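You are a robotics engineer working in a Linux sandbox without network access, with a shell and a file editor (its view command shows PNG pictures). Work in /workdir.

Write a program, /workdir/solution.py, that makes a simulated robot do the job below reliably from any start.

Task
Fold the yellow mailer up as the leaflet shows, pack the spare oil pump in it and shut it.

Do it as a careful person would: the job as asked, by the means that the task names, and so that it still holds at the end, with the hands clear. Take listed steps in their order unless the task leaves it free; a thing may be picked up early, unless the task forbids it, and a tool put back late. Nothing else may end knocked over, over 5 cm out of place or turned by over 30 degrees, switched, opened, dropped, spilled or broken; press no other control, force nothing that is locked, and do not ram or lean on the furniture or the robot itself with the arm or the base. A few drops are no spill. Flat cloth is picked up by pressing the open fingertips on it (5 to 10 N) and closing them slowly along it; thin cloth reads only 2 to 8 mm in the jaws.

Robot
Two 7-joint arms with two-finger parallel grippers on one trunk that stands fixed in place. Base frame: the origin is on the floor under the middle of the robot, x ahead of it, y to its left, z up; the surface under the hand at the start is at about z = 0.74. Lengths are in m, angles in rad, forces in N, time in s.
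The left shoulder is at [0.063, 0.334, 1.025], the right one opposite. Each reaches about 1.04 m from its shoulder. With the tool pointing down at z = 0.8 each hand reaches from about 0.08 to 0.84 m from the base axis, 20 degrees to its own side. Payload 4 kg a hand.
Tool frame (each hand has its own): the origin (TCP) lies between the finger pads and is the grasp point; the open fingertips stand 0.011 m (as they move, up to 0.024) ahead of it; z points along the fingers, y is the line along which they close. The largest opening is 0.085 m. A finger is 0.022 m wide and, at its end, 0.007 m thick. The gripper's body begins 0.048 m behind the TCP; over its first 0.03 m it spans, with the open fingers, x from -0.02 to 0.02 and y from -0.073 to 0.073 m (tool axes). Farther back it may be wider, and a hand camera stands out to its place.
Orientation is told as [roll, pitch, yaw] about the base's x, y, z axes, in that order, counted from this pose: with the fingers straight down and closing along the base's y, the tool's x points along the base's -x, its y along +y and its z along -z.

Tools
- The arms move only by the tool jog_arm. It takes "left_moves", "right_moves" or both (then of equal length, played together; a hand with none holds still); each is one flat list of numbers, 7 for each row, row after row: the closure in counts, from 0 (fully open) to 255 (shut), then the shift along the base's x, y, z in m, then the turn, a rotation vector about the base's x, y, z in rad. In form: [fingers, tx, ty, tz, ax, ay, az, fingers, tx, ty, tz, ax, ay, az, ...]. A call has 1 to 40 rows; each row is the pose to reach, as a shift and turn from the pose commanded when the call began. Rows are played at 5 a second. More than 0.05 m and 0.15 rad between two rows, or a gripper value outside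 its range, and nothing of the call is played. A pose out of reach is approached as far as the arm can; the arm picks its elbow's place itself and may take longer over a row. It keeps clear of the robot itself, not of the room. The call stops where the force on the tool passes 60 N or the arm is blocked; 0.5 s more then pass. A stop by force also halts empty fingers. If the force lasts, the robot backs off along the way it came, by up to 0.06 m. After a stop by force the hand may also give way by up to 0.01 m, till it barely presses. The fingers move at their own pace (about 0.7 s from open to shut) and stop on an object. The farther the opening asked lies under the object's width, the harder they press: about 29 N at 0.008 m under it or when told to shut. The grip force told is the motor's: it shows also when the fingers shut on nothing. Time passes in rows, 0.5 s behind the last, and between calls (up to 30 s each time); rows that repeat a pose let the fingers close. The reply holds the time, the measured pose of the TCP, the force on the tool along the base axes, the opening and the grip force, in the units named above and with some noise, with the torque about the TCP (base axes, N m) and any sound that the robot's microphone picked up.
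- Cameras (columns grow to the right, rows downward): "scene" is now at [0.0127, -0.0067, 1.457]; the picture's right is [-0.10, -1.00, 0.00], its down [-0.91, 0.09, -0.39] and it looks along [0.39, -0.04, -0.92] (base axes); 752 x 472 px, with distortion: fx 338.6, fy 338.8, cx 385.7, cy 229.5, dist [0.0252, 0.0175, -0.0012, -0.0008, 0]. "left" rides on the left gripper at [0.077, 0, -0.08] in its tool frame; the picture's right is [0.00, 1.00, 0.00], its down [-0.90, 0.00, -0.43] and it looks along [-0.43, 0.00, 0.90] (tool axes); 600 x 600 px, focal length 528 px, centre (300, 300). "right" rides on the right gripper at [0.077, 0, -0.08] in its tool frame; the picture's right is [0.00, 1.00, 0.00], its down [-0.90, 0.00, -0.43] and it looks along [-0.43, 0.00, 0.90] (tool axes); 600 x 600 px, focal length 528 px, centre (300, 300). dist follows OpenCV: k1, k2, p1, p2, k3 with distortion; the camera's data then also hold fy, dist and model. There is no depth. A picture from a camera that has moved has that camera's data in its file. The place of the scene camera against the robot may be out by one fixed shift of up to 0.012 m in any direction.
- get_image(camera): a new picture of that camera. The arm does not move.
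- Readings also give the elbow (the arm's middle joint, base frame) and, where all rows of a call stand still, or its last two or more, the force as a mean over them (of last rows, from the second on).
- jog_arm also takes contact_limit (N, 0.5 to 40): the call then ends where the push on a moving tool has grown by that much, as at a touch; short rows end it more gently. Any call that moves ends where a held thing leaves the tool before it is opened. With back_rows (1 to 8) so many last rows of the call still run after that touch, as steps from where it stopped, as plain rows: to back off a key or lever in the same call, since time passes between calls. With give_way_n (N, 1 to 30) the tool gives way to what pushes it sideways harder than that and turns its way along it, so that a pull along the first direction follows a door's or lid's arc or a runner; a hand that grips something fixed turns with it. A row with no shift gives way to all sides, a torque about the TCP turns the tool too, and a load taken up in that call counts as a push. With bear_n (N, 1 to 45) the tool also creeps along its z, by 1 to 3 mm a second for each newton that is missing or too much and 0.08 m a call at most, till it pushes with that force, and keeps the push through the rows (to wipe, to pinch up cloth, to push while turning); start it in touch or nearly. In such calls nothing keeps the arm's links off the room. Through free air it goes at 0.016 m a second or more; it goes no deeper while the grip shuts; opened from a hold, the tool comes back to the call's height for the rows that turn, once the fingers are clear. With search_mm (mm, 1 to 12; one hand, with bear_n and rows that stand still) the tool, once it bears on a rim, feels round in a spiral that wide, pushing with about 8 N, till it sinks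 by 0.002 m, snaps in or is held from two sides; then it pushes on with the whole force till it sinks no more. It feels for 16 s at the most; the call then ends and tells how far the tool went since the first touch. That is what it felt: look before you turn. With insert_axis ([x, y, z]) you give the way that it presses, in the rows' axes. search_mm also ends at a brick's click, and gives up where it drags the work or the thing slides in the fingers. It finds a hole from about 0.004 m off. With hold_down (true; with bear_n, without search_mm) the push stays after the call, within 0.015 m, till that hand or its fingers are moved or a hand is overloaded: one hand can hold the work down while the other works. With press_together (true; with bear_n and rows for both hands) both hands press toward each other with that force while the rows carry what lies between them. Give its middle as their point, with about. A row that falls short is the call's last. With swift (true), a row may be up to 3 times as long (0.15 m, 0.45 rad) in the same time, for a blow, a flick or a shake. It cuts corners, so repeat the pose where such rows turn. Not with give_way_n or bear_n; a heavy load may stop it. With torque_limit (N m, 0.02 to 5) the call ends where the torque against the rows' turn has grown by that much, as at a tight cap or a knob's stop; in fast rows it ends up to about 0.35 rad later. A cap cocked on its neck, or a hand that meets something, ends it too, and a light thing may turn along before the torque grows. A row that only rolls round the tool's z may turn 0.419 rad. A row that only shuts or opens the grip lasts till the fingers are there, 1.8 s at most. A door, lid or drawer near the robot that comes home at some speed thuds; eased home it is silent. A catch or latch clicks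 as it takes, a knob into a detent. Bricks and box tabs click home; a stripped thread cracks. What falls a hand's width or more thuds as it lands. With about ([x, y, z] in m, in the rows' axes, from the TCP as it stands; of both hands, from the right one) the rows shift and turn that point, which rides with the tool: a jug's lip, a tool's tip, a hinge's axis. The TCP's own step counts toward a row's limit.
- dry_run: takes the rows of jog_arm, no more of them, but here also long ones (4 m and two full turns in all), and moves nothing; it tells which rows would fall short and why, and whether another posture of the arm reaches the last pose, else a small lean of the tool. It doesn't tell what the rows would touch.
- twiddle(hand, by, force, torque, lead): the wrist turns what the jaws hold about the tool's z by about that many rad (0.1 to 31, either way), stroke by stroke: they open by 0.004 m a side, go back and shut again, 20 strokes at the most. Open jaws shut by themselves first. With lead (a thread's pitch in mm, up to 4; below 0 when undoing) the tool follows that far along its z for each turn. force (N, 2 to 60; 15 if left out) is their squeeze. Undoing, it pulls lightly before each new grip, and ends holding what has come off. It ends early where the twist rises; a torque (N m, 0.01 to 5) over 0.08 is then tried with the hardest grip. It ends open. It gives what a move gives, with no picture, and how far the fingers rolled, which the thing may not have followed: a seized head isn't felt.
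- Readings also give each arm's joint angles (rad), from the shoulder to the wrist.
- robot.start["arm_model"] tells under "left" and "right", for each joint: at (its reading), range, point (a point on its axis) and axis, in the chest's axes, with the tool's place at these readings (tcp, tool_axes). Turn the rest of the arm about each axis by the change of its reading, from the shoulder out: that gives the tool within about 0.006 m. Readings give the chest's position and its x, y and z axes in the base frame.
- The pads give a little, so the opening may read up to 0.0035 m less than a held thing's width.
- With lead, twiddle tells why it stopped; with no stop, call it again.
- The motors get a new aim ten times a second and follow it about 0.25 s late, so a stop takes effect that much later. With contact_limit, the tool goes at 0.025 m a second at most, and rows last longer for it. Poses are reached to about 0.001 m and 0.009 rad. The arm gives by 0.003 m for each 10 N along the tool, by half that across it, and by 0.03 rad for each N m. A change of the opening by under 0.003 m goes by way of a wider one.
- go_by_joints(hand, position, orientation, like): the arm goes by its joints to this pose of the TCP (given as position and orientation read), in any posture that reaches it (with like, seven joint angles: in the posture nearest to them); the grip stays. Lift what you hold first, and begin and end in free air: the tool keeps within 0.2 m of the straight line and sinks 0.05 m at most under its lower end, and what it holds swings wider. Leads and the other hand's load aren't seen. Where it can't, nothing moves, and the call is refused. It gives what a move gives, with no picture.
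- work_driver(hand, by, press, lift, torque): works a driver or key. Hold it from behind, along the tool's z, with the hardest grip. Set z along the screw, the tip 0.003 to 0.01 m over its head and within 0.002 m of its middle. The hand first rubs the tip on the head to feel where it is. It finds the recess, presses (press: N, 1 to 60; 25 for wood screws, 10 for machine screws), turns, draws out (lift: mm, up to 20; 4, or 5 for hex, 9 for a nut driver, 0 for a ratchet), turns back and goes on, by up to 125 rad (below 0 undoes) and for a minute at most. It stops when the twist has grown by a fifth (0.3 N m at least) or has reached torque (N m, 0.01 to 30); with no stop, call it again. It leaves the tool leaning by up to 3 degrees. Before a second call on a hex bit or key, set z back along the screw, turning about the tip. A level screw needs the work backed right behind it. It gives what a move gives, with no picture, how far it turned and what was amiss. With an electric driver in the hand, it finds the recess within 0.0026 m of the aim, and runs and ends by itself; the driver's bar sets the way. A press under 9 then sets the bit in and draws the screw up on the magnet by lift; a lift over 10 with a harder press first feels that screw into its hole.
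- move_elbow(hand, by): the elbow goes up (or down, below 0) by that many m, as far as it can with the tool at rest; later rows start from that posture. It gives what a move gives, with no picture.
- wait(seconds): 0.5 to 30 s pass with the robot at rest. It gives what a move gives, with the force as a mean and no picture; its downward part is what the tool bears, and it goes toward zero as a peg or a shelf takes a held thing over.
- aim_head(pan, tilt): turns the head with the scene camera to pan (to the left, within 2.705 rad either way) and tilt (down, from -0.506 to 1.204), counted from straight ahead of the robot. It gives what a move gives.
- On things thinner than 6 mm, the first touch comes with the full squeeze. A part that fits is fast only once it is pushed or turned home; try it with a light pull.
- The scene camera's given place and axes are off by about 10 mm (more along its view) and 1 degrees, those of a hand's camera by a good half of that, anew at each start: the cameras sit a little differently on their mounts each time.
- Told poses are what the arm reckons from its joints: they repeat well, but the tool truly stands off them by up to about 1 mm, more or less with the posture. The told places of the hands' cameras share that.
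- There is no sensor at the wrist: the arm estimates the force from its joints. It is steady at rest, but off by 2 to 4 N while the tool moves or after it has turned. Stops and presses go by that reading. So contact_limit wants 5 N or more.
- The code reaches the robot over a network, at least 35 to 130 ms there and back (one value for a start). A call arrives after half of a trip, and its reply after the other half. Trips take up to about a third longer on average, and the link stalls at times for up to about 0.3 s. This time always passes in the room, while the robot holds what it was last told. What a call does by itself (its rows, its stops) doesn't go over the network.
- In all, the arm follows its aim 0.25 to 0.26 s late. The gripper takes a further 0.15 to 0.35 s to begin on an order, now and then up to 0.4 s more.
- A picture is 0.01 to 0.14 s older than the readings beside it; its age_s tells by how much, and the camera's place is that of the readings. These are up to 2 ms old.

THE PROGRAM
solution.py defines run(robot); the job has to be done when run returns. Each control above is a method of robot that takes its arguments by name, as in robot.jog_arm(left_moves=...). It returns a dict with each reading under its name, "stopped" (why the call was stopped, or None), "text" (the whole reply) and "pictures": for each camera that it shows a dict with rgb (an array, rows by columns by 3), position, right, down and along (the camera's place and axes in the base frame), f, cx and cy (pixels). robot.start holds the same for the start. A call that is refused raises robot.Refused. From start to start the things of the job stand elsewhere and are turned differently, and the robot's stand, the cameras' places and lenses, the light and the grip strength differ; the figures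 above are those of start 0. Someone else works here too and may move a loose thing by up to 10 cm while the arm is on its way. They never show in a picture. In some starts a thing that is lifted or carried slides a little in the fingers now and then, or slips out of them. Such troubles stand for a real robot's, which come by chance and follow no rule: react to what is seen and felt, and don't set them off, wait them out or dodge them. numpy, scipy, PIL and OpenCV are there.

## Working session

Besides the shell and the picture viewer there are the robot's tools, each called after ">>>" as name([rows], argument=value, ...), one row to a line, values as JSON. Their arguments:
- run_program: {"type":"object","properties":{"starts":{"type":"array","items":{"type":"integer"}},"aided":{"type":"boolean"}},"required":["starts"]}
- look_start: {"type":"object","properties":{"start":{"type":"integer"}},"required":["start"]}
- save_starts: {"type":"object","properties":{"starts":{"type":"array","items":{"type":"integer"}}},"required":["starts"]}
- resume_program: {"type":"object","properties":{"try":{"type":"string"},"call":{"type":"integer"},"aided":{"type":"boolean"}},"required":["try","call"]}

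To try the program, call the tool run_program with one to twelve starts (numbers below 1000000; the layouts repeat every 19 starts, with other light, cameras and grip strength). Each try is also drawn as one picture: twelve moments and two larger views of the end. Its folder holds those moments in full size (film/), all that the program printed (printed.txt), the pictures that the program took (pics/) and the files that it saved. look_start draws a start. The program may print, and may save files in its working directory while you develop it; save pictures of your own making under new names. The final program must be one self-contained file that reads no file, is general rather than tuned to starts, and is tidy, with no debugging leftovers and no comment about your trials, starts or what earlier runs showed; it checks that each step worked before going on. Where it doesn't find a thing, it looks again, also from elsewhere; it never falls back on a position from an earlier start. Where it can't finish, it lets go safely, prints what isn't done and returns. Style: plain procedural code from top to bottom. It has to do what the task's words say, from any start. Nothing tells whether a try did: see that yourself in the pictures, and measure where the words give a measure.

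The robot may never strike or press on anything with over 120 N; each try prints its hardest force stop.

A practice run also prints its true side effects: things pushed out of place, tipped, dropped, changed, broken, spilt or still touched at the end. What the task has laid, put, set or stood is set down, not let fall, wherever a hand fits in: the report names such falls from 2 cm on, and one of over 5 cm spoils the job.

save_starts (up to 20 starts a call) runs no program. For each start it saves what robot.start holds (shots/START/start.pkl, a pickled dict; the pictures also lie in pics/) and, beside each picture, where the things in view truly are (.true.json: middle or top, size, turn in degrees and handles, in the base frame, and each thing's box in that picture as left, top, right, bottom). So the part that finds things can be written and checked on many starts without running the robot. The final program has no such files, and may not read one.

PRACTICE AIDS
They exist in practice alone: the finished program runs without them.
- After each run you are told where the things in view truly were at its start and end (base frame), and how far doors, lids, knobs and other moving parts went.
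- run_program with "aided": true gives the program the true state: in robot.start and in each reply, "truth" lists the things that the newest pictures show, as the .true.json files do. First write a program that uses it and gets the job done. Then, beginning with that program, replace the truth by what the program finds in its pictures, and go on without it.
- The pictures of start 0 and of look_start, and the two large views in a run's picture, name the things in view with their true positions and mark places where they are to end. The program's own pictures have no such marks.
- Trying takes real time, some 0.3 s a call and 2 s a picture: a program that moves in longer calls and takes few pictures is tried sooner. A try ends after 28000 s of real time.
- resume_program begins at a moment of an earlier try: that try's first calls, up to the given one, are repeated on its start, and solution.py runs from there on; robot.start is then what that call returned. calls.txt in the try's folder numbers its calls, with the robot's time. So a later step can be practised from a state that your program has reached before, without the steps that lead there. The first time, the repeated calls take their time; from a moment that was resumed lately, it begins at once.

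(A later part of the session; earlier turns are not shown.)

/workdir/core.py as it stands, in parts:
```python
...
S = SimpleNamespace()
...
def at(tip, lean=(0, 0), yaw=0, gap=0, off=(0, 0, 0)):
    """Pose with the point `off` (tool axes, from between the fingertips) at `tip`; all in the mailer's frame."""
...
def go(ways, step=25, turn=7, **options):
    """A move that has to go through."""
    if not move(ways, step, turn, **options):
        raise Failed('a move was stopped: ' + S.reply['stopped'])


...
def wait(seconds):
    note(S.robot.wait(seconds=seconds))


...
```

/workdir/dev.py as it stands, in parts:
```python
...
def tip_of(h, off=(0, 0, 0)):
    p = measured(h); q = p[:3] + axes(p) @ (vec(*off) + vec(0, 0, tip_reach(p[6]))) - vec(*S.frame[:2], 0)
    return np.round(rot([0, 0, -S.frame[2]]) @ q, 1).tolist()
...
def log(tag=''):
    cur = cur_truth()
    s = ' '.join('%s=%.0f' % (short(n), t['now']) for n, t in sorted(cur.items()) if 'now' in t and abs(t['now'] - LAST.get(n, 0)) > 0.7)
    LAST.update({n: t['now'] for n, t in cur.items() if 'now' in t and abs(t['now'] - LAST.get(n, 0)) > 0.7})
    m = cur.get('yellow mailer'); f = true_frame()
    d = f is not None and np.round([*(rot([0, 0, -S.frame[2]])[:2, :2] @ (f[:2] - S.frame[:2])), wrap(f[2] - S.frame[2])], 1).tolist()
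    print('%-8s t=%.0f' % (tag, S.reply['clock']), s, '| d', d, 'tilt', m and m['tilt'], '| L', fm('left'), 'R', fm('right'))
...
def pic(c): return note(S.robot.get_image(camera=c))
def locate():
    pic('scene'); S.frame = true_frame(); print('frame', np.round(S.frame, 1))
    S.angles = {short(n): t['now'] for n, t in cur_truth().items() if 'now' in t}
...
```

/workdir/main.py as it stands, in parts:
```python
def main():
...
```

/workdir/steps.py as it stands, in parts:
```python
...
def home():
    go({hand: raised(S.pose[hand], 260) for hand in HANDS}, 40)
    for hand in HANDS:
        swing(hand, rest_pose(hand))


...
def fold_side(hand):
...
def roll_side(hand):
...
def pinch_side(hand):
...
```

```bash
cd /workdir; ls; cat mk.sh pr.sh; cat core.py
```

```text
__pycache__
base.py
chk.py
core.py
dev.py
main.py
mk.sh
model.py
mont.py
pics
pr.sh
rect.py
runs
shots
sil.py
solution.py
start0
steps.py
t1.py
top.py
v
cat core.py steps.py dev.py main.py > solution.py; python3 -m py_compile solution.py
R=$(ls -d runs/* | tail -1); echo $R; grep -v '^$' $R/printed.txt | sed "$1"
import re

import numpy as np
import cv2
from types import SimpleNamespace
from scipy.spatial.transform import Rotation

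HANDS = ('left', 'right')
DOWN = np.diag([-1.0, 1.0, -1.0])
POSTURE = [0.3, 0.5, 0.0, 1.5, 0.0, 1.1, 0.0]
S = SimpleNamespace()


class Failed(Exception):
    pass


def vec(*x):
    return np.array(x, float)


def rot(v):
    """Rotation matrix of a rotation vector in degrees."""
    return Rotation.from_rotvec(np.radians(v)).as_matrix()


def cos(a):
    return np.cos(np.radians(a))


def sin(a):
    return np.sin(np.radians(a))


def wrap(a):
    return (a + 180) % 360 - 180


# ---------------------------------------------------------------- arms
# A pose is [x, y, z of the TCP, lean towards x, lean towards y, yaw, opening].

def axes(pose):
    return rot([-pose[4], pose[3], 0]) @ rot([0, 0, pose[5]]) @ DOWN


def tip_reach(gap):
    """How far the fingertips stand ahead of the TCP."""
    return np.sqrt(57.5 ** 2 - (gap / 2 - 5.5) ** 2) - 33.2


def counts(gap):
    return round(float(np.interp(gap, [0, 5.5, 8.4, 18.5, 35.3, 52.3, 68.4, 85.2], [255, 240, 230, 200, 150, 100, 50, 0])))


def measured(hand):
    turn = Rotation.from_euler('xyz', S.reply[hand + '_orientation']).as_matrix()
    up = turn[:, 2]
    lean = up[:2] / max(np.hypot(*up[:2]), 1e-9) * np.degrees(np.arccos(min(up[2], 1)))
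    twist = rot([lean[1], -lean[0], 0]) @ turn
    yaw = np.degrees(np.arctan2(twist[1, 0], twist[0, 0]))
    near = S.pose[hand][5]
    place = 1000 * vec(*S.reply[hand + '_position']) - vec(0, 0, S.table)
    return vec(*place, *lean, near + wrap(yaw - near), 1000 * S.reply[hand + '_finger_gap'])


def at(tip, lean=(0, 0), yaw=0, gap=0, off=(0, 0, 0)):
    """Pose with the point `off` (tool axes, from between the fingertips) at `tip`; all in the mailer's frame."""
    turn = rot([0, 0, S.frame[2]]) @ np.diag([1, S.mirror, 1])
    pose = vec(0, 0, 0, *(turn @ vec(*lean, 0))[:2], (S.frame[2] + S.mirror * yaw) % 360, gap)
    point = vec(off[0], S.mirror * off[1], off[2] + tip_reach(gap))
    pose[:3] = vec(*S.frame[:2], 0) + turn @ vec(*tip) - axes(pose) @ point
    return pose


def move(ways, step=25, turn=7, hold=0, carrying=False, **options):
    """Takes each hand of `ways` through its poses, the hands keeping pace with each other."""
    ways = {hand: np.atleast_2d(way) for hand, way in ways.items()}
    rows = {hand: [S.pose[hand]] for hand in ways}
    for k in range(max(map(len, ways.values()))):
        goals = {hand: way[min(k, len(way) - 1)] for hand, way in ways.items()}
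        spans = [goals[hand] - rows[hand][-1] for hand in ways]
        n = max(max(np.linalg.norm(d[:3]) / step, np.linalg.norm(d[3:6]) / turn, 1) for d in spans)
        for hand in ways:
            rows[hand] += list(np.linspace(rows[hand][-1], goals[hand], int(np.ceil(n)) + 1)[1:])
    rows = {hand: r[1:] + r[-1:] * hold for hand, r in rows.items()}
    slips = 0
    while any(rows.values()):
        n = 40
        for hand, r in rows.items():
            far = [k for k, pose in enumerate(r[:n]) if np.linalg.norm(pose[3:6] - S.pose[hand][3:6]) > 165]
            n = min([n] + far)
        call = {}
        for hand, r in rows.items():
            back = axes(S.pose[hand]).T
            call[hand + '_moves'] = [float(x) for pose in r[:n] for x in (
                counts(pose[6]), *(pose[:3] - S.pose[hand][:3]) / 1000,
                *Rotation.from_matrix(axes(pose) @ back).as_rotvec())]
        note(S.robot.jog_arm(**call, **options))
        stop = S.reply['stopped']
        for hand, r in rows.items():
            S.pose[hand] = vec(*measured(hand)[:6], S.pose[hand][6]) if stop else r[:n][-1]
        if stop:
            slips += 1
            if carrying or 'left the tool' not in stop or slips > 4:
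                return False
            n = int(re.search(r'row (\d+)', stop)[1]) - 1
        rows = {hand: r[n:] for hand, r in rows.items()}
    return True


def go(ways, step=25, turn=7, **options):
    """A move that has to go through."""
    if not move(ways, step, turn, **options):
        raise Failed('a move was stopped: ' + S.reply['stopped'])


def swing(hand, pose):
    """To a pose in free air by the joints, ending with the elbow up and the wrist unwound."""
    turn = Rotation.from_matrix(axes(pose) @ DOWN).as_euler('xyz')
    place = (pose[:3] + vec(0, 0, S.table)) / 1000
    note(S.robot.go_by_joints(hand=hand, position=place.tolist(), orientation=turn.tolist(), like=POSTURE))
    if S.reply['stopped']:
        S.pose[hand] = vec(*measured(hand)[:6], S.pose[hand][6])
        raise Failed('a move was stopped: ' + S.reply['stopped'])
    S.pose[hand] = vec(*pose[:6], S.pose[hand][6])


def note(reply):
    """Keeps the newest readings; a row that fell short counts as a stop."""
    S.reply = {**S.reply, **reply}
    for key in reply:
        if 'out of reach' in key:
            S.reply['stopped'] = f'{key}: {reply[key]}'
    return reply


def wait(seconds):
    note(S.robot.wait(seconds=seconds))


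def begin(robot):
    S.robot, S.reply, S.table, S.mirror, S.pose = robot, dict(robot.start), 740.0, 1, {}
    for hand in HANDS:
        wound = S.reply[hand + '_joint angles'][6] * (-1 if hand == 'left' else 1)
        S.pose[hand] = vec(0, 0, 0, 0, 0, 180 + np.degrees(wound), 0)
        S.pose[hand] = measured(hand)


def raised(pose, z):
    """The pose lifted to at least z, and nearly upright."""
    return vec(*pose[:2], max(z, pose[2]), *pose[3:5] * min(1, 25 / max(np.hypot(*pose[3:5]), 1)), *pose[5:])


def drawn_back(pose, by):
    return pose - by * vec(*axes(pose)[:, 2], 0, 0, 0, 0)


def up(pose, by):
    return pose + vec(0, 0, by, 0, 0, 0, 0)


def rest_pose(hand):
    return vec(430, 380 if hand == 'left' else -200, 290, 0, 0, 180, 0)


def against(point, normal, lean=(0, 0), yaw=0):
    """Pose whose shut fingertips just touch the plane through `point` that faces along `normal`."""
    pose = at(point, lean, yaw)
    out = rot([0, 0, S.frame[2]]) @ (vec(*normal) * [1, S.mirror, 1])
    x, y, z = -out @ axes(pose)
    bulge = max(8 * abs(x) + 6.5 * abs(y) + 3 * np.hypot(x, z) - 3 * z, 7.5 * abs(x) + 12.5 * abs(y) - 6 * z)
    return pose + bulge * vec(*out, 0, 0, 0, 0)


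def on_card(u, v, lean=(0, 0), yaw=0):
    return against((u, v, 3), (0, 0, 1), lean, yaw)


def force(hand):
    return vec(*S.reply[hand + '_wrist_force'])
```

```bash
cd /workdir; cat steps.py; echo ------; cat dev.py; echo ------; cat main.py
```

```text
def other(hand):
    return HANDS[1 - HANDS.index(hand)]


def travel(goals, height=280):
    """Up, across and down to the poses of `goals`."""
    go({hand: [raised(S.pose[hand], height), raised(pose, height), pose] for hand, pose in goals.items()}, 40, 8)


def park(*hands):
    travel({hand: rest_pose(hand) for hand in hands or HANDS})


def press(touches, newtons=24):
    """Presses fingertips down at poses where they just touch."""
    go({hand: up(pose, 6) for hand, pose in touches.items()}, hold=2)
    free = {hand: force(hand)[2] for hand in touches}
    depth = {hand: newtons / 2.0 for hand in touches}
    for _ in range(3):
        go({hand: up(touches[hand], -depth[hand]) for hand in touches}, 5, hold=2)
        missing = {hand: newtons - force(hand)[2] + free[hand] for hand in touches}
        if max(map(abs, missing.values())) < 3:
            return
        depth = {hand: depth[hand] + np.clip(missing[hand] / 1.6, -6, 6) for hand in touches}


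def let_go(*hands, by=25):
    goals = {hand: up(measured(hand), by) for hand in hands}
    for hand in hands:
        goals[hand][3:] = S.pose[hand][3:]
    move(goals, 8) or go(goals, 8)


def slide_to(x, y, heading):
    """Slides and turns the blank under one fingertip of each hand."""
    for _ in range(5):
        locate()
        left = wrap(heading - S.frame[2])
        if abs(left) < 4 and np.hypot(x - S.frame[0], y - S.frame[1]) < 12:
            return
        stroke = np.clip(1.2 * left + 3 * np.sign(left), -90, 90)
        pivot = vec(20, 0, 0)
        start = vec(*S.frame[:2], 0) + rot([0, 0, S.frame[2]]) @ pivot
        goal = vec(x, y, 0) + rot([0, 0, heading]) @ pivot
        ways = {hand: [] for hand in HANDS}
        home = S.frame
        for f in np.linspace(0, 1, 16):
            centre = start + min(1, 3 * f) * (goal - start)
            S.frame = vec(*centre[:2], stroke * (f - 0.5))
            for hand, side in zip(HANDS, (1, -1)):
                ways[hand].append(on_card(0, 95 * side, (0, 10 * side), 180))
        S.frame = home
        travel({hand: up(way[0], 30) for hand, way in ways.items()}, 120)
        press({hand: way[0] for hand, way in ways.items()}, 12)
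        go({hand: way + S.pose[hand] - way[0] for hand, way in ways.items()}, 8, 4, hold=1)
        let_go(*HANDS)
        log('slid')
    raise Failed('the blank did not slide to its place')


def flap_pose(hinge, outward, d, z, lean, yaw, gap):
    """Pose whose outer pad ends d beyond a crease and z over the table, leaning outward."""
    e = vec(cos(outward), sin(outward))
    side = np.sign(e @ vec(-sin(yaw), cos(yaw)))
    return at((*(vec(*hinge) + d * e), z), lean * e, yaw, gap, (0, side * gap / 2, 0))


def flick_up(hand, hinge, outward, length, yaw):
    """Raises a flat flap by pushing on its edge while the other hand holds the blank down."""
    def pad(d, z):
        return flap_pose(hinge, outward, d, z, 6, yaw, 52)
    holder = other(hand)
    go({hand: pad(length + 6, 10)})
    go({hand: pad(length + 6, -0.5)}, 5)
    held = S.pose[holder]
    brace = held + 5 * vec(cos(S.frame[2] + S.mirror * outward), sin(S.frame[2] + S.mirror * outward), 0, 0, 0, 0, 0)
    way = [pad(length - push, 0) for push in (0, 5, 9, 11)]
    way += [pad((length - 11) * cos(a), (length - 3) * sin(a)) for a in (4, 9, 15, 22, 29, 36, 43, 50)]
    go({holder: brace, hand: way}, 30)
    log('flick')
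    go({holder: held, hand: [pad(length - 11, 0.7 * length), pad(length + 12, 0.65 * length)]}, 5)
    log('rest')


def under_flap(hinge, outward, length, yaw, angle, depth=12, gap=52):
    """Pose whose outer pad carries a flap at this angle, reaching `depth` past its edge."""
    slope = max(angle, 65)
    d = length * cos(angle) + 1.5 * sin(angle) - depth * cos(slope)
    z = 1.5 + length * sin(angle) - 1.5 * cos(angle) - depth * sin(slope)
    return flap_pose(hinge, outward, d, z, 25, yaw, gap)


def fold_front_wall():
    front = (-56.5, -30), 180
    locate()
    hold = on_card(25, -30, (28, 0), 90)
    travel({'left': up(hold, 30), 'right': flap_pose(*front, 65, 50, 6, 90, 52)}, 120)
    press({'left': hold}, 28)
    locate()
    flick_up('right', *front, 54.8, 90)
    front = (-56.5, 35), 180
    go({'right': [flap_pose(*front, 67, 30, 25, 90, 52), flap_pose(*front, 60, 3.5, 25, 90, 52)]}, 10)
    go({'right': [under_flap(*front, 54.8, 90, a) for a in np.arange(17, 98, 5)]}); log('97')
    go({'right': [under_flap(*front, 54.8, 90, a) for a in np.arange(102, 158, 5)]}); log('157')
    wait(10); log('wait')
    go({'right': [under_flap(*front, 54.8, 90, a) for a in np.arange(150, 74, -5)]})
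    go({'right': drawn_back(S.pose['right'], 50)})
    let_go('left'); log('free')


def raise_back_wall():
    tuck = (220.5, -30), 0
    locate()
    hold = on_card(160, -30, (-30, -15), 0)
    travel({'left': flap_pose(*tuck, 60, 50, 6, 90, 52)}, 140)
    travel({'right': up(hold, 30)}, 140); joints()
    press({'right': hold}, 28)
    locate()
    flick_up('left', *tuck, 50, 90)
    go({'left': [flap_pose(*tuck, 62, 30, 25, 90, 52), flap_pose(*tuck, 55, 3.5, 25, 90, 52)]}, 10)
    go({'left': [under_flap(*tuck, 50, 90, *x) for x in np.linspace((15, 11, 52), (65, 22, 14), 11)]}, 3)
    log('tuck')

    def grip(chord, radius):
        along = 65 + 0.36 * chord
        tip = vec(56.5, -30, 1.5) + radius * vec(cos(chord), 0, sin(chord)) + 28 * vec(cos(along), 0, sin(along))
        return at(tip, (90 - along, 0), 90)
    go({'left': grip(0, 164)}, 2, hold=4)
    log('grip'); print(S.reply['left_finger_gap'])
    let_go('right')
    hold = on_card(14, -30, (-34, -15), 0)
    go({'right': [up(S.pose['right'], 40), up(hold, 65), up(hold, 25)]})
    press({'right': hold}, 28)
    log('held'); joints()
    go({'left': [grip(a, 164 + min(8, a / 2)) for a in np.arange(5, 111, 5)]})
    wait(8)
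    log('pulled')
    go({'left': [grip(a, 164) for a in np.arange(105, 64, -5)]})
    loose = vec(*S.pose['left'][:6], 50)
    go({'left': loose}, hold=3)
    go({'left': drawn_back(loose, 50)})
    let_go('right')
    log('free')


def set_back_wall():
    def behind(angle, off=0, v=-65):
        point = vec(56.5, v, 1.5) + 43 * vec(cos(angle), 0, sin(angle)) + (1.5 + off) * vec(sin(angle), 0, -cos(angle))
        return at(point, (np.interp(angle, [55, 90, 150], [54, 22, 0]), 0), 180, 0, (-11, 0, 0))
    locate()
    hold = on_card(-10, -170, (-20, -22), 135)
    travel({'right': up(hold, 30)}, 140)
    press({'right': hold}, 32)
    locate()
    travel({'left': behind(55, 8, 200)}, 240)
    go({'left': behind(55, 8)}, 15); joints()
    go({'left': [behind(a) for a in np.arange(59, 160, 5)]})
    wait(10); log('wait')
    go({'left': [behind(a) for a in np.arange(150, 69, -5)]}); log('rel')
    go({'left': S.pose['left'] + 60 * vec(cos(S.frame[2]), sin(S.frame[2]), 0.5, 0, 0, 0, 0)})
    let_go('right'); park(); log('free')


def turn_box(x, y, heading):
    """Takes the box by its front wall and slides it round."""
    def grip(gap):
        return at((-57.5, -28, 28), (-3, 0), 90, gap)
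    locate()
    travel({'right': up(grip(45), 60)}, 240)
    go({'right': grip(45)}, 15)
    go({'right': grip(0)}, hold=3)
    print('gap', S.reply['right_finger_gap'])
    way = []
    for S.frame in np.linspace(S.frame, (x, y, S.frame[2] + wrap(heading - S.frame[2])), 21):
        way.append(grip(0))
    go({'right': way}, 10, 4, hold=1); joints()
    go({'right': grip(45)}, hold=2)
    go({'right': up(grip(45), 80)})


def ear_pose(end, angle, off=0):
    """Shut fingertips behind the back (end 1) or front (end -1) ear at this angle."""
    normal = vec(end * cos(angle), sin(angle), 0)
    point = vec(57.5 * end, 85, np.interp(angle, [30, 150], [20, 11])) + 35 * vec(-end * sin(angle), cos(angle), 0) + (1.5 + off) * normal
    steps = [20, 40, 60, 120, 150]
    lean = (np.interp(angle, steps, [0, -20, -20, -20, -22]), np.interp(angle, steps, [45, 35, 25, 25, 30]))
    return against(point, normal, lean if end > 0 else (np.interp(angle, [60, 150], [0, 10]), 27), 0)


def fold_ear(hand, end):
    start = ear_pose(end, -20, 8)
    travel({hand: drawn_back(start, 70)}, 130)
    go({hand: start}, 15)
    go({hand: [ear_pose(end, a) for a in np.arange(-10, 151, 10)]}); log('150')
    wait(8)
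    go({hand: [ear_pose(end, a) for a in np.arange(140, 69, -10)]}); log('rel')
    go({hand: drawn_back(S.pose[hand], 70)})


def hold_base(holder):
    locate()
    hold = on_card(-6, -20, (-6, -8), 0)
    swing(holder, raised(hold, 260))
    go({holder: up(hold, 40)}, 40)
    press({holder: hold}, 26)
    locate()


def home():
    go({hand: raised(S.pose[hand], 260) for hand in HANDS}, 40)
    for hand in HANDS:
        swing(hand, rest_pose(hand))


def leading(v, z, lean, gap):
    """Pose with the inner finger's outer edge at (v, z), over the middle of a side wall."""
    return at((-4, v, z), (-4, lean), 0, gap, (0, -gap / 2 - 6.5, 0))


def square_ends(hand):
    """Folding the ears leaves the end walls leaning out; a nudge stands them up again."""
    def front(u):
        return against((u, 55, 42), (-1, 0, 0), (-20, 20), 0)

    def back(u):
        return against((u, 45, 198), (1, 0, 0), (10, 20), 0)
    swing(hand, raised(back(110), 270))
    go({hand: [back(110), back(36)]}, 10, hold=8); log('back')
    go({hand: [back(80), up(back(80), 50), raised(front(-75), 270), front(-75)]}, 30); log('rel')
    go({hand: front(-54)}, 4, hold=8); log('front')
    go({hand: [front(-75), raised(front(-75), 200)]}, 20); log('rel')


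def fold_side(hand):
    holder = other(hand)
    S.mirror = 1 if hand == 'right' else -1
    hold_base(holder)
    if hand == 'right':
        square_ends(hand)
    crease = (0, 150), 90
    swing(hand, flap_pose(*crease, 60, 200, 6, 0, 52))
    go({hand: flap_pose(*crease, 60, 40, 6, 0, 52)}, 40)
    flick_up(hand, *crease, 54, 0)
    pic(hand)
    roll_side(hand)
    pinch_side(hand)


def on_inner_wall(outer, top, inner, d, lean, off=0):
    """Shut fingertips on the inner wall, d from its crease, with the side's three creases at these angles."""
    point = vec(-4, 88.5, 1.5)
    for length, slope in zip((55.2, 6.3, d), np.cumsum((outer, top, inner))):
        point += length * vec(0, cos(slope), sin(slope))
    normal = vec(0, sin(slope), -cos(slope))
    return against(point + (1.5 + off) * normal, normal, (-4, lean), 0)


def roll_side(hand):
    holder = other(hand)

    def carry(angle):
        return flap_pose((0, 88.5), 90, 90 * cos(angle), 1.5 + 90 * sin(angle), 25, 0, np.interp(angle, [25, 70], [52, 30]))
    crease = (0, 150), 90
    go({hand: [flap_pose(*crease, 67, 30, 25, 0, 52), flap_pose(*crease, 60, 3.5, 25, 0, 52)]}, 10)
    go({hand: [under_flap(*crease, 54, 0, a) for a in np.arange(17, 63, 5)] + [carry(a) for a in np.arange(30, 106, 5)]}); log('arc')
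    go({hand: [carry(a) for a in np.arange(95, 54, -10)]}, 12); log('back')
    go({hand: [drawn_back(S.pose[hand], 35), leading(180, 110, 35, 0), on_inner_wall(49, 2, 17, 10, 35, 25)]}, 15)
    go({hand: [on_inner_wall(a, 5, 20, 10, 35) for a in np.arange(49, 90, 5)]}); log('up')
    for t in (15, 45, 75, 90, 105):
        go({hand: on_inner_wall(91, t, 30, 14, np.interp(t, [15, 100], [25, 0]))}, 3); log('top %d' % t)
    pic(hand)
    go({hand: [on_inner_wall(*a, 14, 20) for a in np.linspace((91, 95, 30), (52, 48, 17), 6)] + [on_inner_wall(52, 48, 17, 14, 25, 10)]}, 10); log('rel')


def pinch_side(hand):
    holder = other(hand)
    for p in ((125, 90, 25, 60), (100, 85, 25, 60), (80, 80, 25, 60), (60, 70, 25, 60), (44, 58, 25, 60), (43, 55, 25, 46)):
        go({hand: leading(*p)}, 6); log(str(p[:2]))
    pic(hand)
    let_go(holder); go({holder: up(S.pose[holder], 200) + vec(0, 60 * S.mirror, 0, 0, 0, 0, 0)}, 40); log('free')
    for p in ((42, 42, 17, 44), (47, 29, 8, 37), (59, 21, 0, 24), (68, 19, 0, 15), (72, 18, 0, 11)):
        go({hand: leading(*p)}, 4, 4, hold=1); log(str(p[:2]))
    go({hand: vec(*S.pose[hand][:6], 0)}, hold=3); log('shut'); print(S.reply[hand + '_finger_gap'])
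    go({hand: up(S.pose[hand], -12)}, 4, hold=2); log('pressed')
    pic(hand)
    go({hand: vec(*up(S.pose[hand], 12)[:6], 70)}, hold=3); log('open')
    go({hand: up(S.pose[hand], 80)}); log('up')
------


# ---- dev
TR = {}; LAST = {}
_note = note
def note(r):
    for t in r.get('truth', []): TR[t['name'].replace('yellow mailer ', '')] = t
    if r.get('stopped'): print('   STOPPED', r['stopped'])
    if 'left_position' in r:
        extra = [(k, v) for k, v in r.items() if k.split('_')[0] not in HANDS and 'joints allow' not in k and k not in ('text', 'truth', 'pictures', 'arm_model', 'stopped', 'clock', 'chest position', 'chest axes', 'head pan, tilt') and 'mean' not in k]
        if extra: print('   TEXT', extra)
    return _note(r)
def short(n): return ''.join(w[0] for w in n.split()) if n != 'lid' else 'lid'
def cur_truth(): return {t['name'].replace('yellow mailer ', ''): t for t in S.reply.get('truth', [])}
def tip_of(h, off=(0, 0, 0)):
    p = measured(h); q = p[:3] + axes(p) @ (vec(*off) + vec(0, 0, tip_reach(p[6]))) - vec(*S.frame[:2], 0)
    return np.round(rot([0, 0, -S.frame[2]]) @ q, 1).tolist()
def fm(h): return np.round(rot([0, 0, -S.frame[2]]) @ force(h)).astype(int).tolist()
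def log(tag=''):
    cur = cur_truth()
    s = ' '.join('%s=%.0f' % (short(n), t['now']) for n, t in sorted(cur.items()) if 'now' in t and abs(t['now'] - LAST.get(n, 0)) > 0.7)
    LAST.update({n: t['now'] for n, t in cur.items() if 'now' in t and abs(t['now'] - LAST.get(n, 0)) > 0.7})
    m = cur.get('yellow mailer'); f = true_frame()
    d = f is not None and np.round([*(rot([0, 0, -S.frame[2]])[:2, :2] @ (f[:2] - S.frame[:2])), wrap(f[2] - S.frame[2])], 1).tolist()
    print('%-8s t=%.0f' % (tag, S.reply['clock']), s, '| d', d, 'tilt', m and m['tilt'], '| L', fm('left'), 'R', fm('right'))
def true_frame():
    T = cur_truth()
    if 'yellow mailer' not in T: return None
    m = T['yellow mailer']; c = [m['centre']]; ang = [m['yaw'] + 90]
    P = {n: vec(*T[n]['pivot']) for n in ('left outer wall', 'right outer wall', 'front wall', 'back wall') if n in T}
    for a, b in (('left outer wall', 'right outer wall'), ('front wall', 'back wall')):
        if a in P and b in P: c.append((P[a] + P[b]) / 2)
    for a, b in (('left inner wall', 'right inner wall'), ('left wall top', 'right wall top'), ('left outer wall', 'right outer wall')):
        if a in T and b in T:
            d = vec(*T[a]['pivot']) - vec(*T[b]['pivot']); ang.append(np.degrees(np.arctan2(-d[0], d[1])))
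    return vec(*1000 * np.mean(c, 0)[:2], ang[0] + np.mean([wrap(a - ang[0]) for a in ang]))
def pic(c): return note(S.robot.get_image(camera=c))
def locate():
    pic('scene'); S.frame = true_frame(); print('frame', np.round(S.frame, 1))
    S.angles = {short(n): t['now'] for n, t in cur_truth().items() if 'now' in t}
def joints(): print('   J', S.reply['left_joint angles'], S.reply['right_joint angles'], 'elbows', S.reply['left_elbow'], S.reply['right_elbow'])
def run(robot):
    begin(robot)
    try: main()
    except Exception:
        import traceback; print(traceback.format_exc()[-700:]); joints(); log('exc')
    finally: print('\n' * 3000)
_move = move
def move(ways, *a, **k):
    ok = _move(ways, *a, **k)
    for h in ways:
        d = measured(h) - S.pose[h]
        if np.linalg.norm(d[3:6]) > 2.5 or np.linalg.norm(d[:3]) > 4 + 1.2 * np.linalg.norm(force(h)):
            print('   DRIFT', h, np.round(d, 1), np.round(S.pose[h], 1), S.reply[h + '_joint angles'])
    return ok
------
def main():
    locate(); S.pose['left'][6]=S.pose['right'][6]=0
    hand='right'; log('start')
    p=at((-4,80,62),(-4,0),0)
    swing(hand, raised(p,200)); go({hand:p})
    for z in (57,54,51,48,45,42,39):
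        go({hand: at((-4,80,z),(-4,0),0)},2,hold=2); log('z %d'%z); print(tip_of(hand))
    print(S.reply['text'])
    go({hand: up(p,50)}); log('up'); pic(hand); wait(20); log('wait')
```

```bash
cd /workdir; cat model.py; echo -----; cat chk.py; echo ----; cat rect.py; cat mont.py; ls runs; tail -15 runs/036_start0/calls.txt | cut -c1-200
```

```text
import numpy as np
from scipy.spatial.transform import Rotation as Rot
D=np.radians
def rv(v): return Rot.from_rotvec(v).as_matrix()
def A(*x): return np.array(x,float)
EAR=[(59,85),(59,135),(62,138.3),(93,138.3),(107,112),(109,85)]
WING=[(114.5,77),(116,85),(120,93),(127,101.5),(138,110),(150,117.5),(162,123.5),(199,123.5),(215,77)]
def sym(h): return h+[(u,-v) for u,v in h[::-1]]
PAN={'base':(None,(0,0),(1,0),sym([(-56.5,88.5),(56.5,88.5)])),
 'fw':('base',(-56.5,0),(0,1),sym([(-56.5,85.5),(-111.3,85.5)])),
 'bw':('base',(56.5,0),(0,-1),sym([(56.5,85.5),(111.5,85.5)])),
 'lid':('bw',(111.5,0),(0,-1),sym([(111.5,77),(221,77)])),
 'tf':('lid',(220.5,0),(0,-1),sym([(220.5,72.5),(250.5,72.5),(264.6,66.6),(270.5,52.5)]))}
for n,s in (('l',1),('r',-1)):
    m=lambda P,k=1:[(k*u,s*v) for u,v in P]
    PAN[n+'fe']=('fw',(0,s*85),(s,0),m(EAR,-1)); PAN[n+'be']=('bw',(0,s*85),(s,0),m(EAR))
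    PAN[n+'lw']=('lid',(0,s*77),(s,0),m(WING))
    PAN[n+'ow']=('base',(0,s*88.5),(s,0),m([(-58,88.5),(58,88.5),(58,144),(-58,144)]))
    PAN[n+'wt']=(n+'ow',(0,s*143.7),(s,0),m([(-55,143.7),(55,143.7),(55,150),(-55,150)]))
    PAN[n+'iw']=(n+'wt',(0,s*150),(s,0),m([(-55,150),(55,150),(51,204),(-51,204)]))
def frames(ang):
    F={}
    for n,(par,p,ax,_) in PAN.items():
        if par is None: F[n]=(np.eye(3),A(0,0,1.5)); continue
        R=rv(D(ang.get(n,0))*A(*ax,0)); p=A(*p,0); Rp,tp=F[par]
        F[n]=(Rp@R,tp+Rp@(p-R@p))
    return F
def polydist(q,P):
    P=np.array(P,float); E=np.roll(P,-1,0)-P
    d=q[:,None]-P[None]; t=np.clip((d*E).sum(-1)/(E*E).sum(-1),0,1)
    dist=np.linalg.norm(d-t[...,None]*E,axis=-1).min(1)
    cr=E[None,:,0]*d[...,1]-E[None,:,1]*d[...,0]
    return np.where((cr>0).all(1)|(cr<0).all(1),0,dist)
def box(x,y,h,st=4):
    g=[np.linspace(a,b,max(2,int(abs(b-a)/st)+1)) for a,b in (x,y,h)]
    P=np.stack(np.meshgrid(*g,indexing='ij'),-1); m=np.ones(P.shape[:3],bool); m[1:-1,1:-1,1:-1]=False
    return P[m]
def link(p,q,r,xw):
    p=A(*p);q=A(*q);L=np.linalg.norm(q-p);e=(q-p)/L;n=A(-e[1],e[0]);B=box((-xw,xw),(-r,r),(-r*.8,L+r*.8))
    return np.c_[B[:,0],p+B[:,1:2]*n+B[:,2:3]*e]
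def cyl(r,h0,h1):
    a,h=np.meshgrid(np.linspace(0,6.283,40),np.arange(h0,h1,6)); return np.c_[r*np.cos(a.ravel()),r*np.sin(a.ravel()),h.ravel()]
def reach_mm(gap): return np.sqrt(57.5**2-(gap/2-5.5)**2)-33.2
def hand(gap):
    t=-reach_mm(gap); y=gap/2; f=gap/85; parts={}
    for s,n in ((1,'+'),(-1,'-')):
        k=A(1,s,1)
        parts['pad'+n]=box((-11,11),(y,y+6.5),(t,t+37),3)*k
        parts['back'+n]=box((-7.5,7.5),(y+6.5,y+12.5),(t+6,t+39),3)*k
        parts['link'+n]=np.r_[link((y+7,t+43),(y+23,t+48),5.5,13.5),link((y+23,t+48),(55+8*f,61+24*f),5,17),link((y+7,t+55),(13,76),6,19),link((55+8*f,61+24*f),(30,82),6,10)]*k
    parts['palm']=np.r_[box((-15,15),(-20,20),(48,60)),box((-15,15),(-40,40),(65,95))]
    parts['wrist']=np.r_[cyl(38,95,290),cyl(48,290,350)]
    parts['conn']=box((-54,-30),(-15,15),(80,118),5)
    parts['cam']=np.r_[box((62,92),(-15,15),(80,110),5),box((38,62),(-5,5),(102,120),5)]
    parts['vis']=box((38,80),(-45,45),(135,160),6)
    return {n:P*A(1,1,-1) for n,P in parts.items()}
R0=np.diag([-1.,1,-1])
def turn(a,b,yaw): return rv([0,D(a),0])@rv([-D(b),0,0])@rv([0,0,D(yaw)])@R0
def placed(tip,ab,gap=0,off=(0,0,0)):
    R=turn(*ab); p=A(*tip)-R@(A(0,0,reach_mm(gap))+A(*off))
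    return {n:P@R.T+p for n,P in hand(gap).items()}
def clear(H,ang,lim=12,skip=()):
    out=[];F=frames(ang)
    for hn,P in H.items():
        if P[:,2].min()<lim+3 and not hn.startswith(('pad','back')): out.append((P[:,2].min()-3,hn,'table'))
        for n,(R,t) in F.items():
            q=(P-t)@R; m=np.abs(q[:,2])<lim+2
            if not m.any() or (n,hn[:-1]) in skip or (n=='base' and hn[:-1] in('pad','back')): continue
            d=np.hypot(polydist(q[m,:2],PAN[n][3]),q[m,2]).min()-1.5
            if d<lim: out.append((d,hn,n))
    return ' '.join('%s/%s:%.0f'%(a,b,d) for d,a,b in sorted(out))
def handhand(H1,H2):
    from scipy.spatial import cKDTree
    T=cKDTree(np.vstack(list(H2.values())))
    return min((round(T.query(P)[0].min()),n) for n,P in H1.items())
-----
from core import *
import model as M, functools, itertools
S.frame=vec(0,0,0); S.mirror=1
@functools.lru_cache(None)
def hp(g): return M.hand(g)
def H(pose):
    R=axes(pose); return {n:P@R.T+pose[:3] for n,P in hp(round(pose[6])).items()}
def items(pose,ang,lim=15,skip=()):
    out=[];F=M.frames(ang)
    for hn,P in H(pose).items():
        tipp=hn.startswith(('pad','back'))
        if not tipp and P[:,2].min()<lim+3: out.append((P[:,2].min()-3,hn,'table'))
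        c=P.mean(0); r=np.linalg.norm(P-c,axis=1).max()
        for n,(R,t) in F.items():
            if tipp and (n in skip or n=='base' or abs(R[2,2]-1)<1e-3): continue
            if abs((c-t)@R[:,2])>r+lim: continue
            q=(P-t)@R; m=np.abs(q[:,2])<lim+2
            if not m.any(): continue
            d=np.hypot(M.polydist(q[m,:2],M.PAN[n][3]),q[m,2]).min()-1.5
            if d<lim: out.append((d,hn,n))
    return sorted(out)
def chk(pose,ang,lim=15,skip=(),n=4): return ' '.join('%s/%s:%.0f'%(a,b,d) for d,a,b in items(pose,ang,lim,skip)[:n])
def mind(pose,ang,lim=25,skip=()):
    o=items(pose,ang,lim,skip); return o[0][0] if o else lim
def hh(p,q): return M.handhand(H(p),H(q))
def pt(n,ang,u,v,w=0):
    R,t=M.frames(ang)[n]; return R@vec(u,v,w)+t
----
import json,numpy as np,cv2
from PIL import Image
def load(f):
    c=json.load(open(f.replace('.png','.json'))); c['rgb']=np.array(Image.open(f).convert('RGB')); return c
def proj(c,P):
    d=P-np.array(c['position']); z=d@np.array(c['along'])
    x=d@np.array(c['right'])/z; y=d@np.array(c['down'])/z
    if 'dist' in c:
        k1,k2,p1,p2,k3=c['dist']; r=x*x+y*y; s=1+k1*r+k2*r*r+k3*r**3
        x,y=x*s+2*p1*x*y+p2*(r+2*x*x), y*s+p1*(r+2*y*y)+2*p2*x*y
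    return np.stack([c['cx']+c['f']*x,c['cy']+c.get('fy',c['f'])*y],-1)
def rect(c,o,a,ur,vr,res,z=0.743):
    u=np.arange(ur[1],ur[0],-res); v=np.arange(vr[1],vr[0],-res)
    U,V=np.meshgrid(u,v,indexing='ij')
    P=np.stack([o[0]+U*np.cos(a)-V*np.sin(a),o[1]+U*np.sin(a)+V*np.cos(a),U*0+z],-1)
    q=proj(c,P).astype(np.float32)-0.5
    return cv2.remap(c['rgb'],q[...,0],q[...,1],cv2.INTER_CUBIC)
def grid(im,ur,vr,res,st=0.01):
    im=im.copy(); o=im.copy()
    for u in np.arange(np.ceil(ur[0]/st)*st,ur[1],st):
        y=int(round((ur[1]-u)/res)); cv2.line(o,(0,y),(im.shape[1],y),(0,0,0),1); cv2.putText(im,'%d'%round(u*1000),(0,y+4),0,0.4,(255,255,255));cv2.putText(o,'%d'%round(u*1000),(0,y+4),0,0.4,(255,255,255))
    for v in np.arange(np.ceil(vr[0]/st)*st,vr[1],st):
        x=int(round((vr[1]-v)/res)); cv2.line(o,(x,0),(x,im.shape[0]),(0,0,0),1); cv2.putText(im,'%d'%round(v*1000),(x-10,12),0,0.35,(255,255,255));cv2.putText(o,'%d'%round(v*1000),(x-10,12),0,0.35,(255,255,255))
    return cv2.addWeighted(im,.75,o,.25,0)
import sys
from PIL import Image
def mont(out,files,cols=3,rot=0,scale=1):
    ims=[Image.open(f).convert('RGB') for f in files]
    if rot: ims=[i.rotate(rot) for i in ims]
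    if scale!=1: ims=[i.resize((int(i.width*scale),int(i.height*scale)),Image.LANCZOS) for i in ims]
    w=max(i.width for i in ims);h=max(i.height for i in ims)
    M=Image.new('RGB',(w*min(cols,len(ims)),h*((len(ims)+cols-1)//cols)))
    for j,im in enumerate(ims): M.paste(im,((j%cols)*w,(j//cols)*h))
    M.save(out)
if __name__=='__main__':
    mont(sys.argv[1],sys.argv[5:],int(sys.argv[2]),int(sys.argv[3]),float(sys.argv[4]))
002_start5
003_start0
004_start0
005_start0
006_start0
007_start0
008_start0
009_start0
010_start0
011_start0
012_start0
013_start0
014_start0
015_start0
016_start0
017_start0
018_start0
019_start0
020_start0
021_start0
022_start0
023_start0
024_start0
025_start0
026_start0
027_start0
028_start0
029_start0
030_start0
031_start0
032_start0
033_start0
034_start0
035_start0
036_start0
194 439.6 s go_by_joints
195 441.8 s go_by_joints
196 441.9 s get_image
197 444.1 s go_by_joints
198 445.7 s jog_arm
199 447.3 s jog_arm
200 448.7 s jog_arm
201 450.1 s jog_arm
202 451.5 s jog_arm
203 452.9 s jog_arm
204 454.3 s jog_arm
205 455.7 s jog_arm
206 456.9 s jog_arm
207 456.9 s get_image
208 477.6 s wait
```

```bash
cd /workdir; ls runs/036_start0 runs/036_start0/film runs/036_start0/pics; cat shots/0/pics/000_scene.true.json | head -120
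```

```text
runs/036_start0:
calls.txt
film
film.png
pics
printed.txt
solution.py

runs/036_start0/film:
00_340s.png
01_363s.png
02_363s.png
03_382s.png
04_403s.png
05_403s.png
06_425s.png
07_425s.png
08_442s.png
09_478s.png
10_478s.png
11_478s.png

runs/036_start0/pics:
242_scene.json
242_scene.png
253_right.json
253_right.png
{"time_s": 0.0, "things": [{"name": "yellow mailer", "centre": [0.459, 0.181, 0.741], "size": [0.176, 0.113, 0.003], "yaw": -92.0, "tilt": 0, "foot_top_z": [0.74, 0.743], "box": [243, 160, 319, 206]}, {"name": "spare oil pump", "centre": [0.448, -0.183, 0.757], "size": [0.11, 0.034, 0.034], "yaw": 137.0, "tilt": 0, "foot_top_z": [0.74, 0.774], "box": [415, 149, 449, 190]}, {"name": "yellow mailer inside", "top": [0.463, 0.181, 0.743], "size": [0.132, 0.086], "yaw": -92.0}, {"name": "yellow mailer left inner wall", "centre": [0.466, 0.358, 0.741], "handles": [[0.467, 0.378, 0.741]], "moves": "turns", "axis": [1.0, -0.04, 0.0], "pivot": [0.465, 0.331, 0.741], "now": 0.0, "shut_open": [90.0, 0.0], "box": [191, 166, 221, 206]}, {"name": "yellow mailer left wall top", "centre": [0.465, 0.328, 0.741], "moves": "turns", "axis": [1.0, -0.04, 0.0], "pivot": [0.465, 0.325, 0.741], "now": 0.0, "shut_open": [90.0, 0.0], "box": [215, 166, 224, 206]}, {"name": "yellow mailer left outer wall", "centre": [0.464, 0.297, 0.741], "moves": "turns", "axis": [1.0, -0.04, 0.0], "pivot": [0.462, 0.27, 0.741], "now": -0.0, "shut_open": [90.0, 0.0], "box": [218, 164, 247, 207]}, {"name": "yellow mailer right inner wall", "centre": [0.451, 0.004, 0.741], "handles": [[0.45, -0.015, 0.741]], "moves": "turns", "axis": [-1.0, 0.04, 0.0], "pivot": [0.452, 0.031, 0.741], "now": 0.0, "shut_open": [90.0, 0.0], "box": [344, 160, 369, 199]}, {"name": "yellow mailer left back ear", "centre":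 [0.546, 0.287, 0.741], "handles": [[0.543, 0.307, 0.741]], "moves": "turns", "axis": [1.0, -0.04, 0.0], "pivot": [0.547, 0.263, 0.741], "now": 0.0, "shut_open": [90.0, 0.0], "box": [226, 146, 250, 165]}, {"name": "yellow mailer right wall top", "centre": [0.452, 0.035, 0.741], "moves": "turns", "axis": [-1.0, 0.04, 0.0], "pivot": [0.452, 0.038, 0.741], "now": 0.0, "shut_open": [90.0, 0.0], "box": [342, 160, 345, 199]}, {"name": "yellow mailer left front ear", "centre": [0.381, 0.295, 0.741], "handles": [[0.385, 0.314, 0.741]], "moves": "turns", "axis": [1.0, -0.04, 0.0], "pivot": [0.378, 0.27, 0.741], "now": -0.0, "shut_open": [90.0, 0.0], "box": [219, 206, 244, 226]}, {"name": "yellow mailer left lid wing", "centre": [0.63, 0.271, 0.741], "handles": [[0.643, 0.289, 0.741]], "moves": "turns", "axis": [1.0, -0.04, 0.0], "pivot": [0.627, 0.251, 0.741], "now": 0.0, "shut_open": [90.0, 0.0], "box": [236, 112, 256, 145]}, {"name": "yellow mailer right back ear", "centre": [0.537, 0.068, 0.741], "handles": [[0.532, 0.049, 0.741]], "moves": "turns", "axis": [-1.0, 0.04, 0.0], "pivot": [0.54, 0.093, 0.741], "now": 0.0, "shut_open": [90.0, 0.0], "box": [318, 143, 339, 160]}, {"name": "yellow mailer right outer wall", "centre": [0.454, 0.065, 0.741], "moves": "turns", "axis": [-1.0, 0.04, 0.0], "pivot": [0.455, 0.093, 0.741], "now": -0.0, "shut_open": [90.0, 0.0], "box": [319, 158, 343, 202]}, {"name": "yellow mailer back wall", "centre": [0.543, 0.178, 0.741], "moves": "turns", "axis": [-0.04, -1.0, 0.0], "pivot": [0.515, 0.179, 0.741], "now": -0.0, "shut_open": [90.0, 0.0], "box": [248, 142, 318, 164]}, {"name": "yellow mailer right lid wing", "centre": [0.622, 0.077, 0.741], "handles": [[0.633, 0.059, 0.741]], "moves": "turns", "axis": [-1.0, 0.04, 0.0], "pivot": [0.62, 0.097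, 0.741], "now": 0.0, "shut_open": [90.0, 0.0], "box": [314, 111, 333, 142]}, {"name": "yellow mailer front wall", "centre": [0.375, 0.185, 0.741], "moves": "turns", "axis": [0.04, 1.0, 0.0], "pivot": [0.402, 0.184, 0.741], "now": 0.0, "shut_open": [90.0, 0.0], "box": [242, 201, 318, 227]}]}
```

View /workdir/start0/pics/000_scene.png

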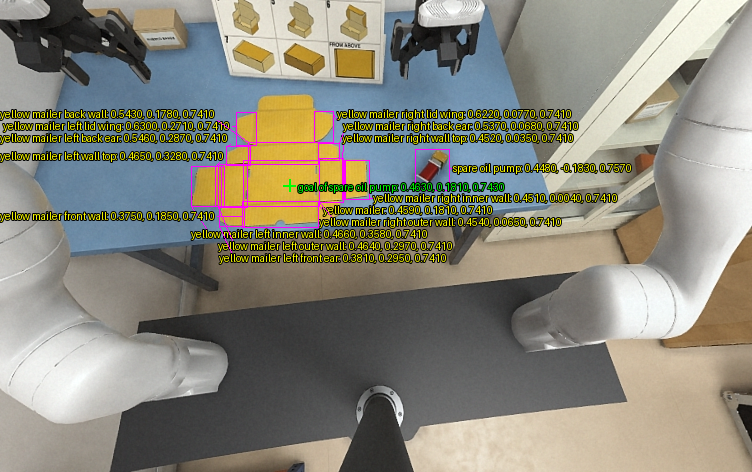

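```bash
cd /workdir; python3 - <<'E'
s=open('steps.py').read()
s=s.replace("""    roll_side(hand)
    pinch_side(hand)
""","""    roll_side(hand)
    pinch_side(hand)
    seat_side(hand)
    home()
""")
s+='''

def seat_side(hand):
    def ridge(z):
        return at((-4, 80, z), (-4, 0), 0)
    go({hand: ridge(85)}, hold=3)
    go({hand: [ridge(62), ridge(42)]}, 5, hold=3); log('seat'); print(tip_of(hand))
    go({hand: ridge(110)}); log('up')
'''
open('steps.py','w').write(s)
open('main.py','w').write('''def main():
    locate(); S.pose['left'][6]=S.pose['right'][6]=0
    log('start'); home()
    fold_side('left'); pic('scene'); wait(10); log('end')
''')
E
sh mk.sh
```

```text
(no output)
```

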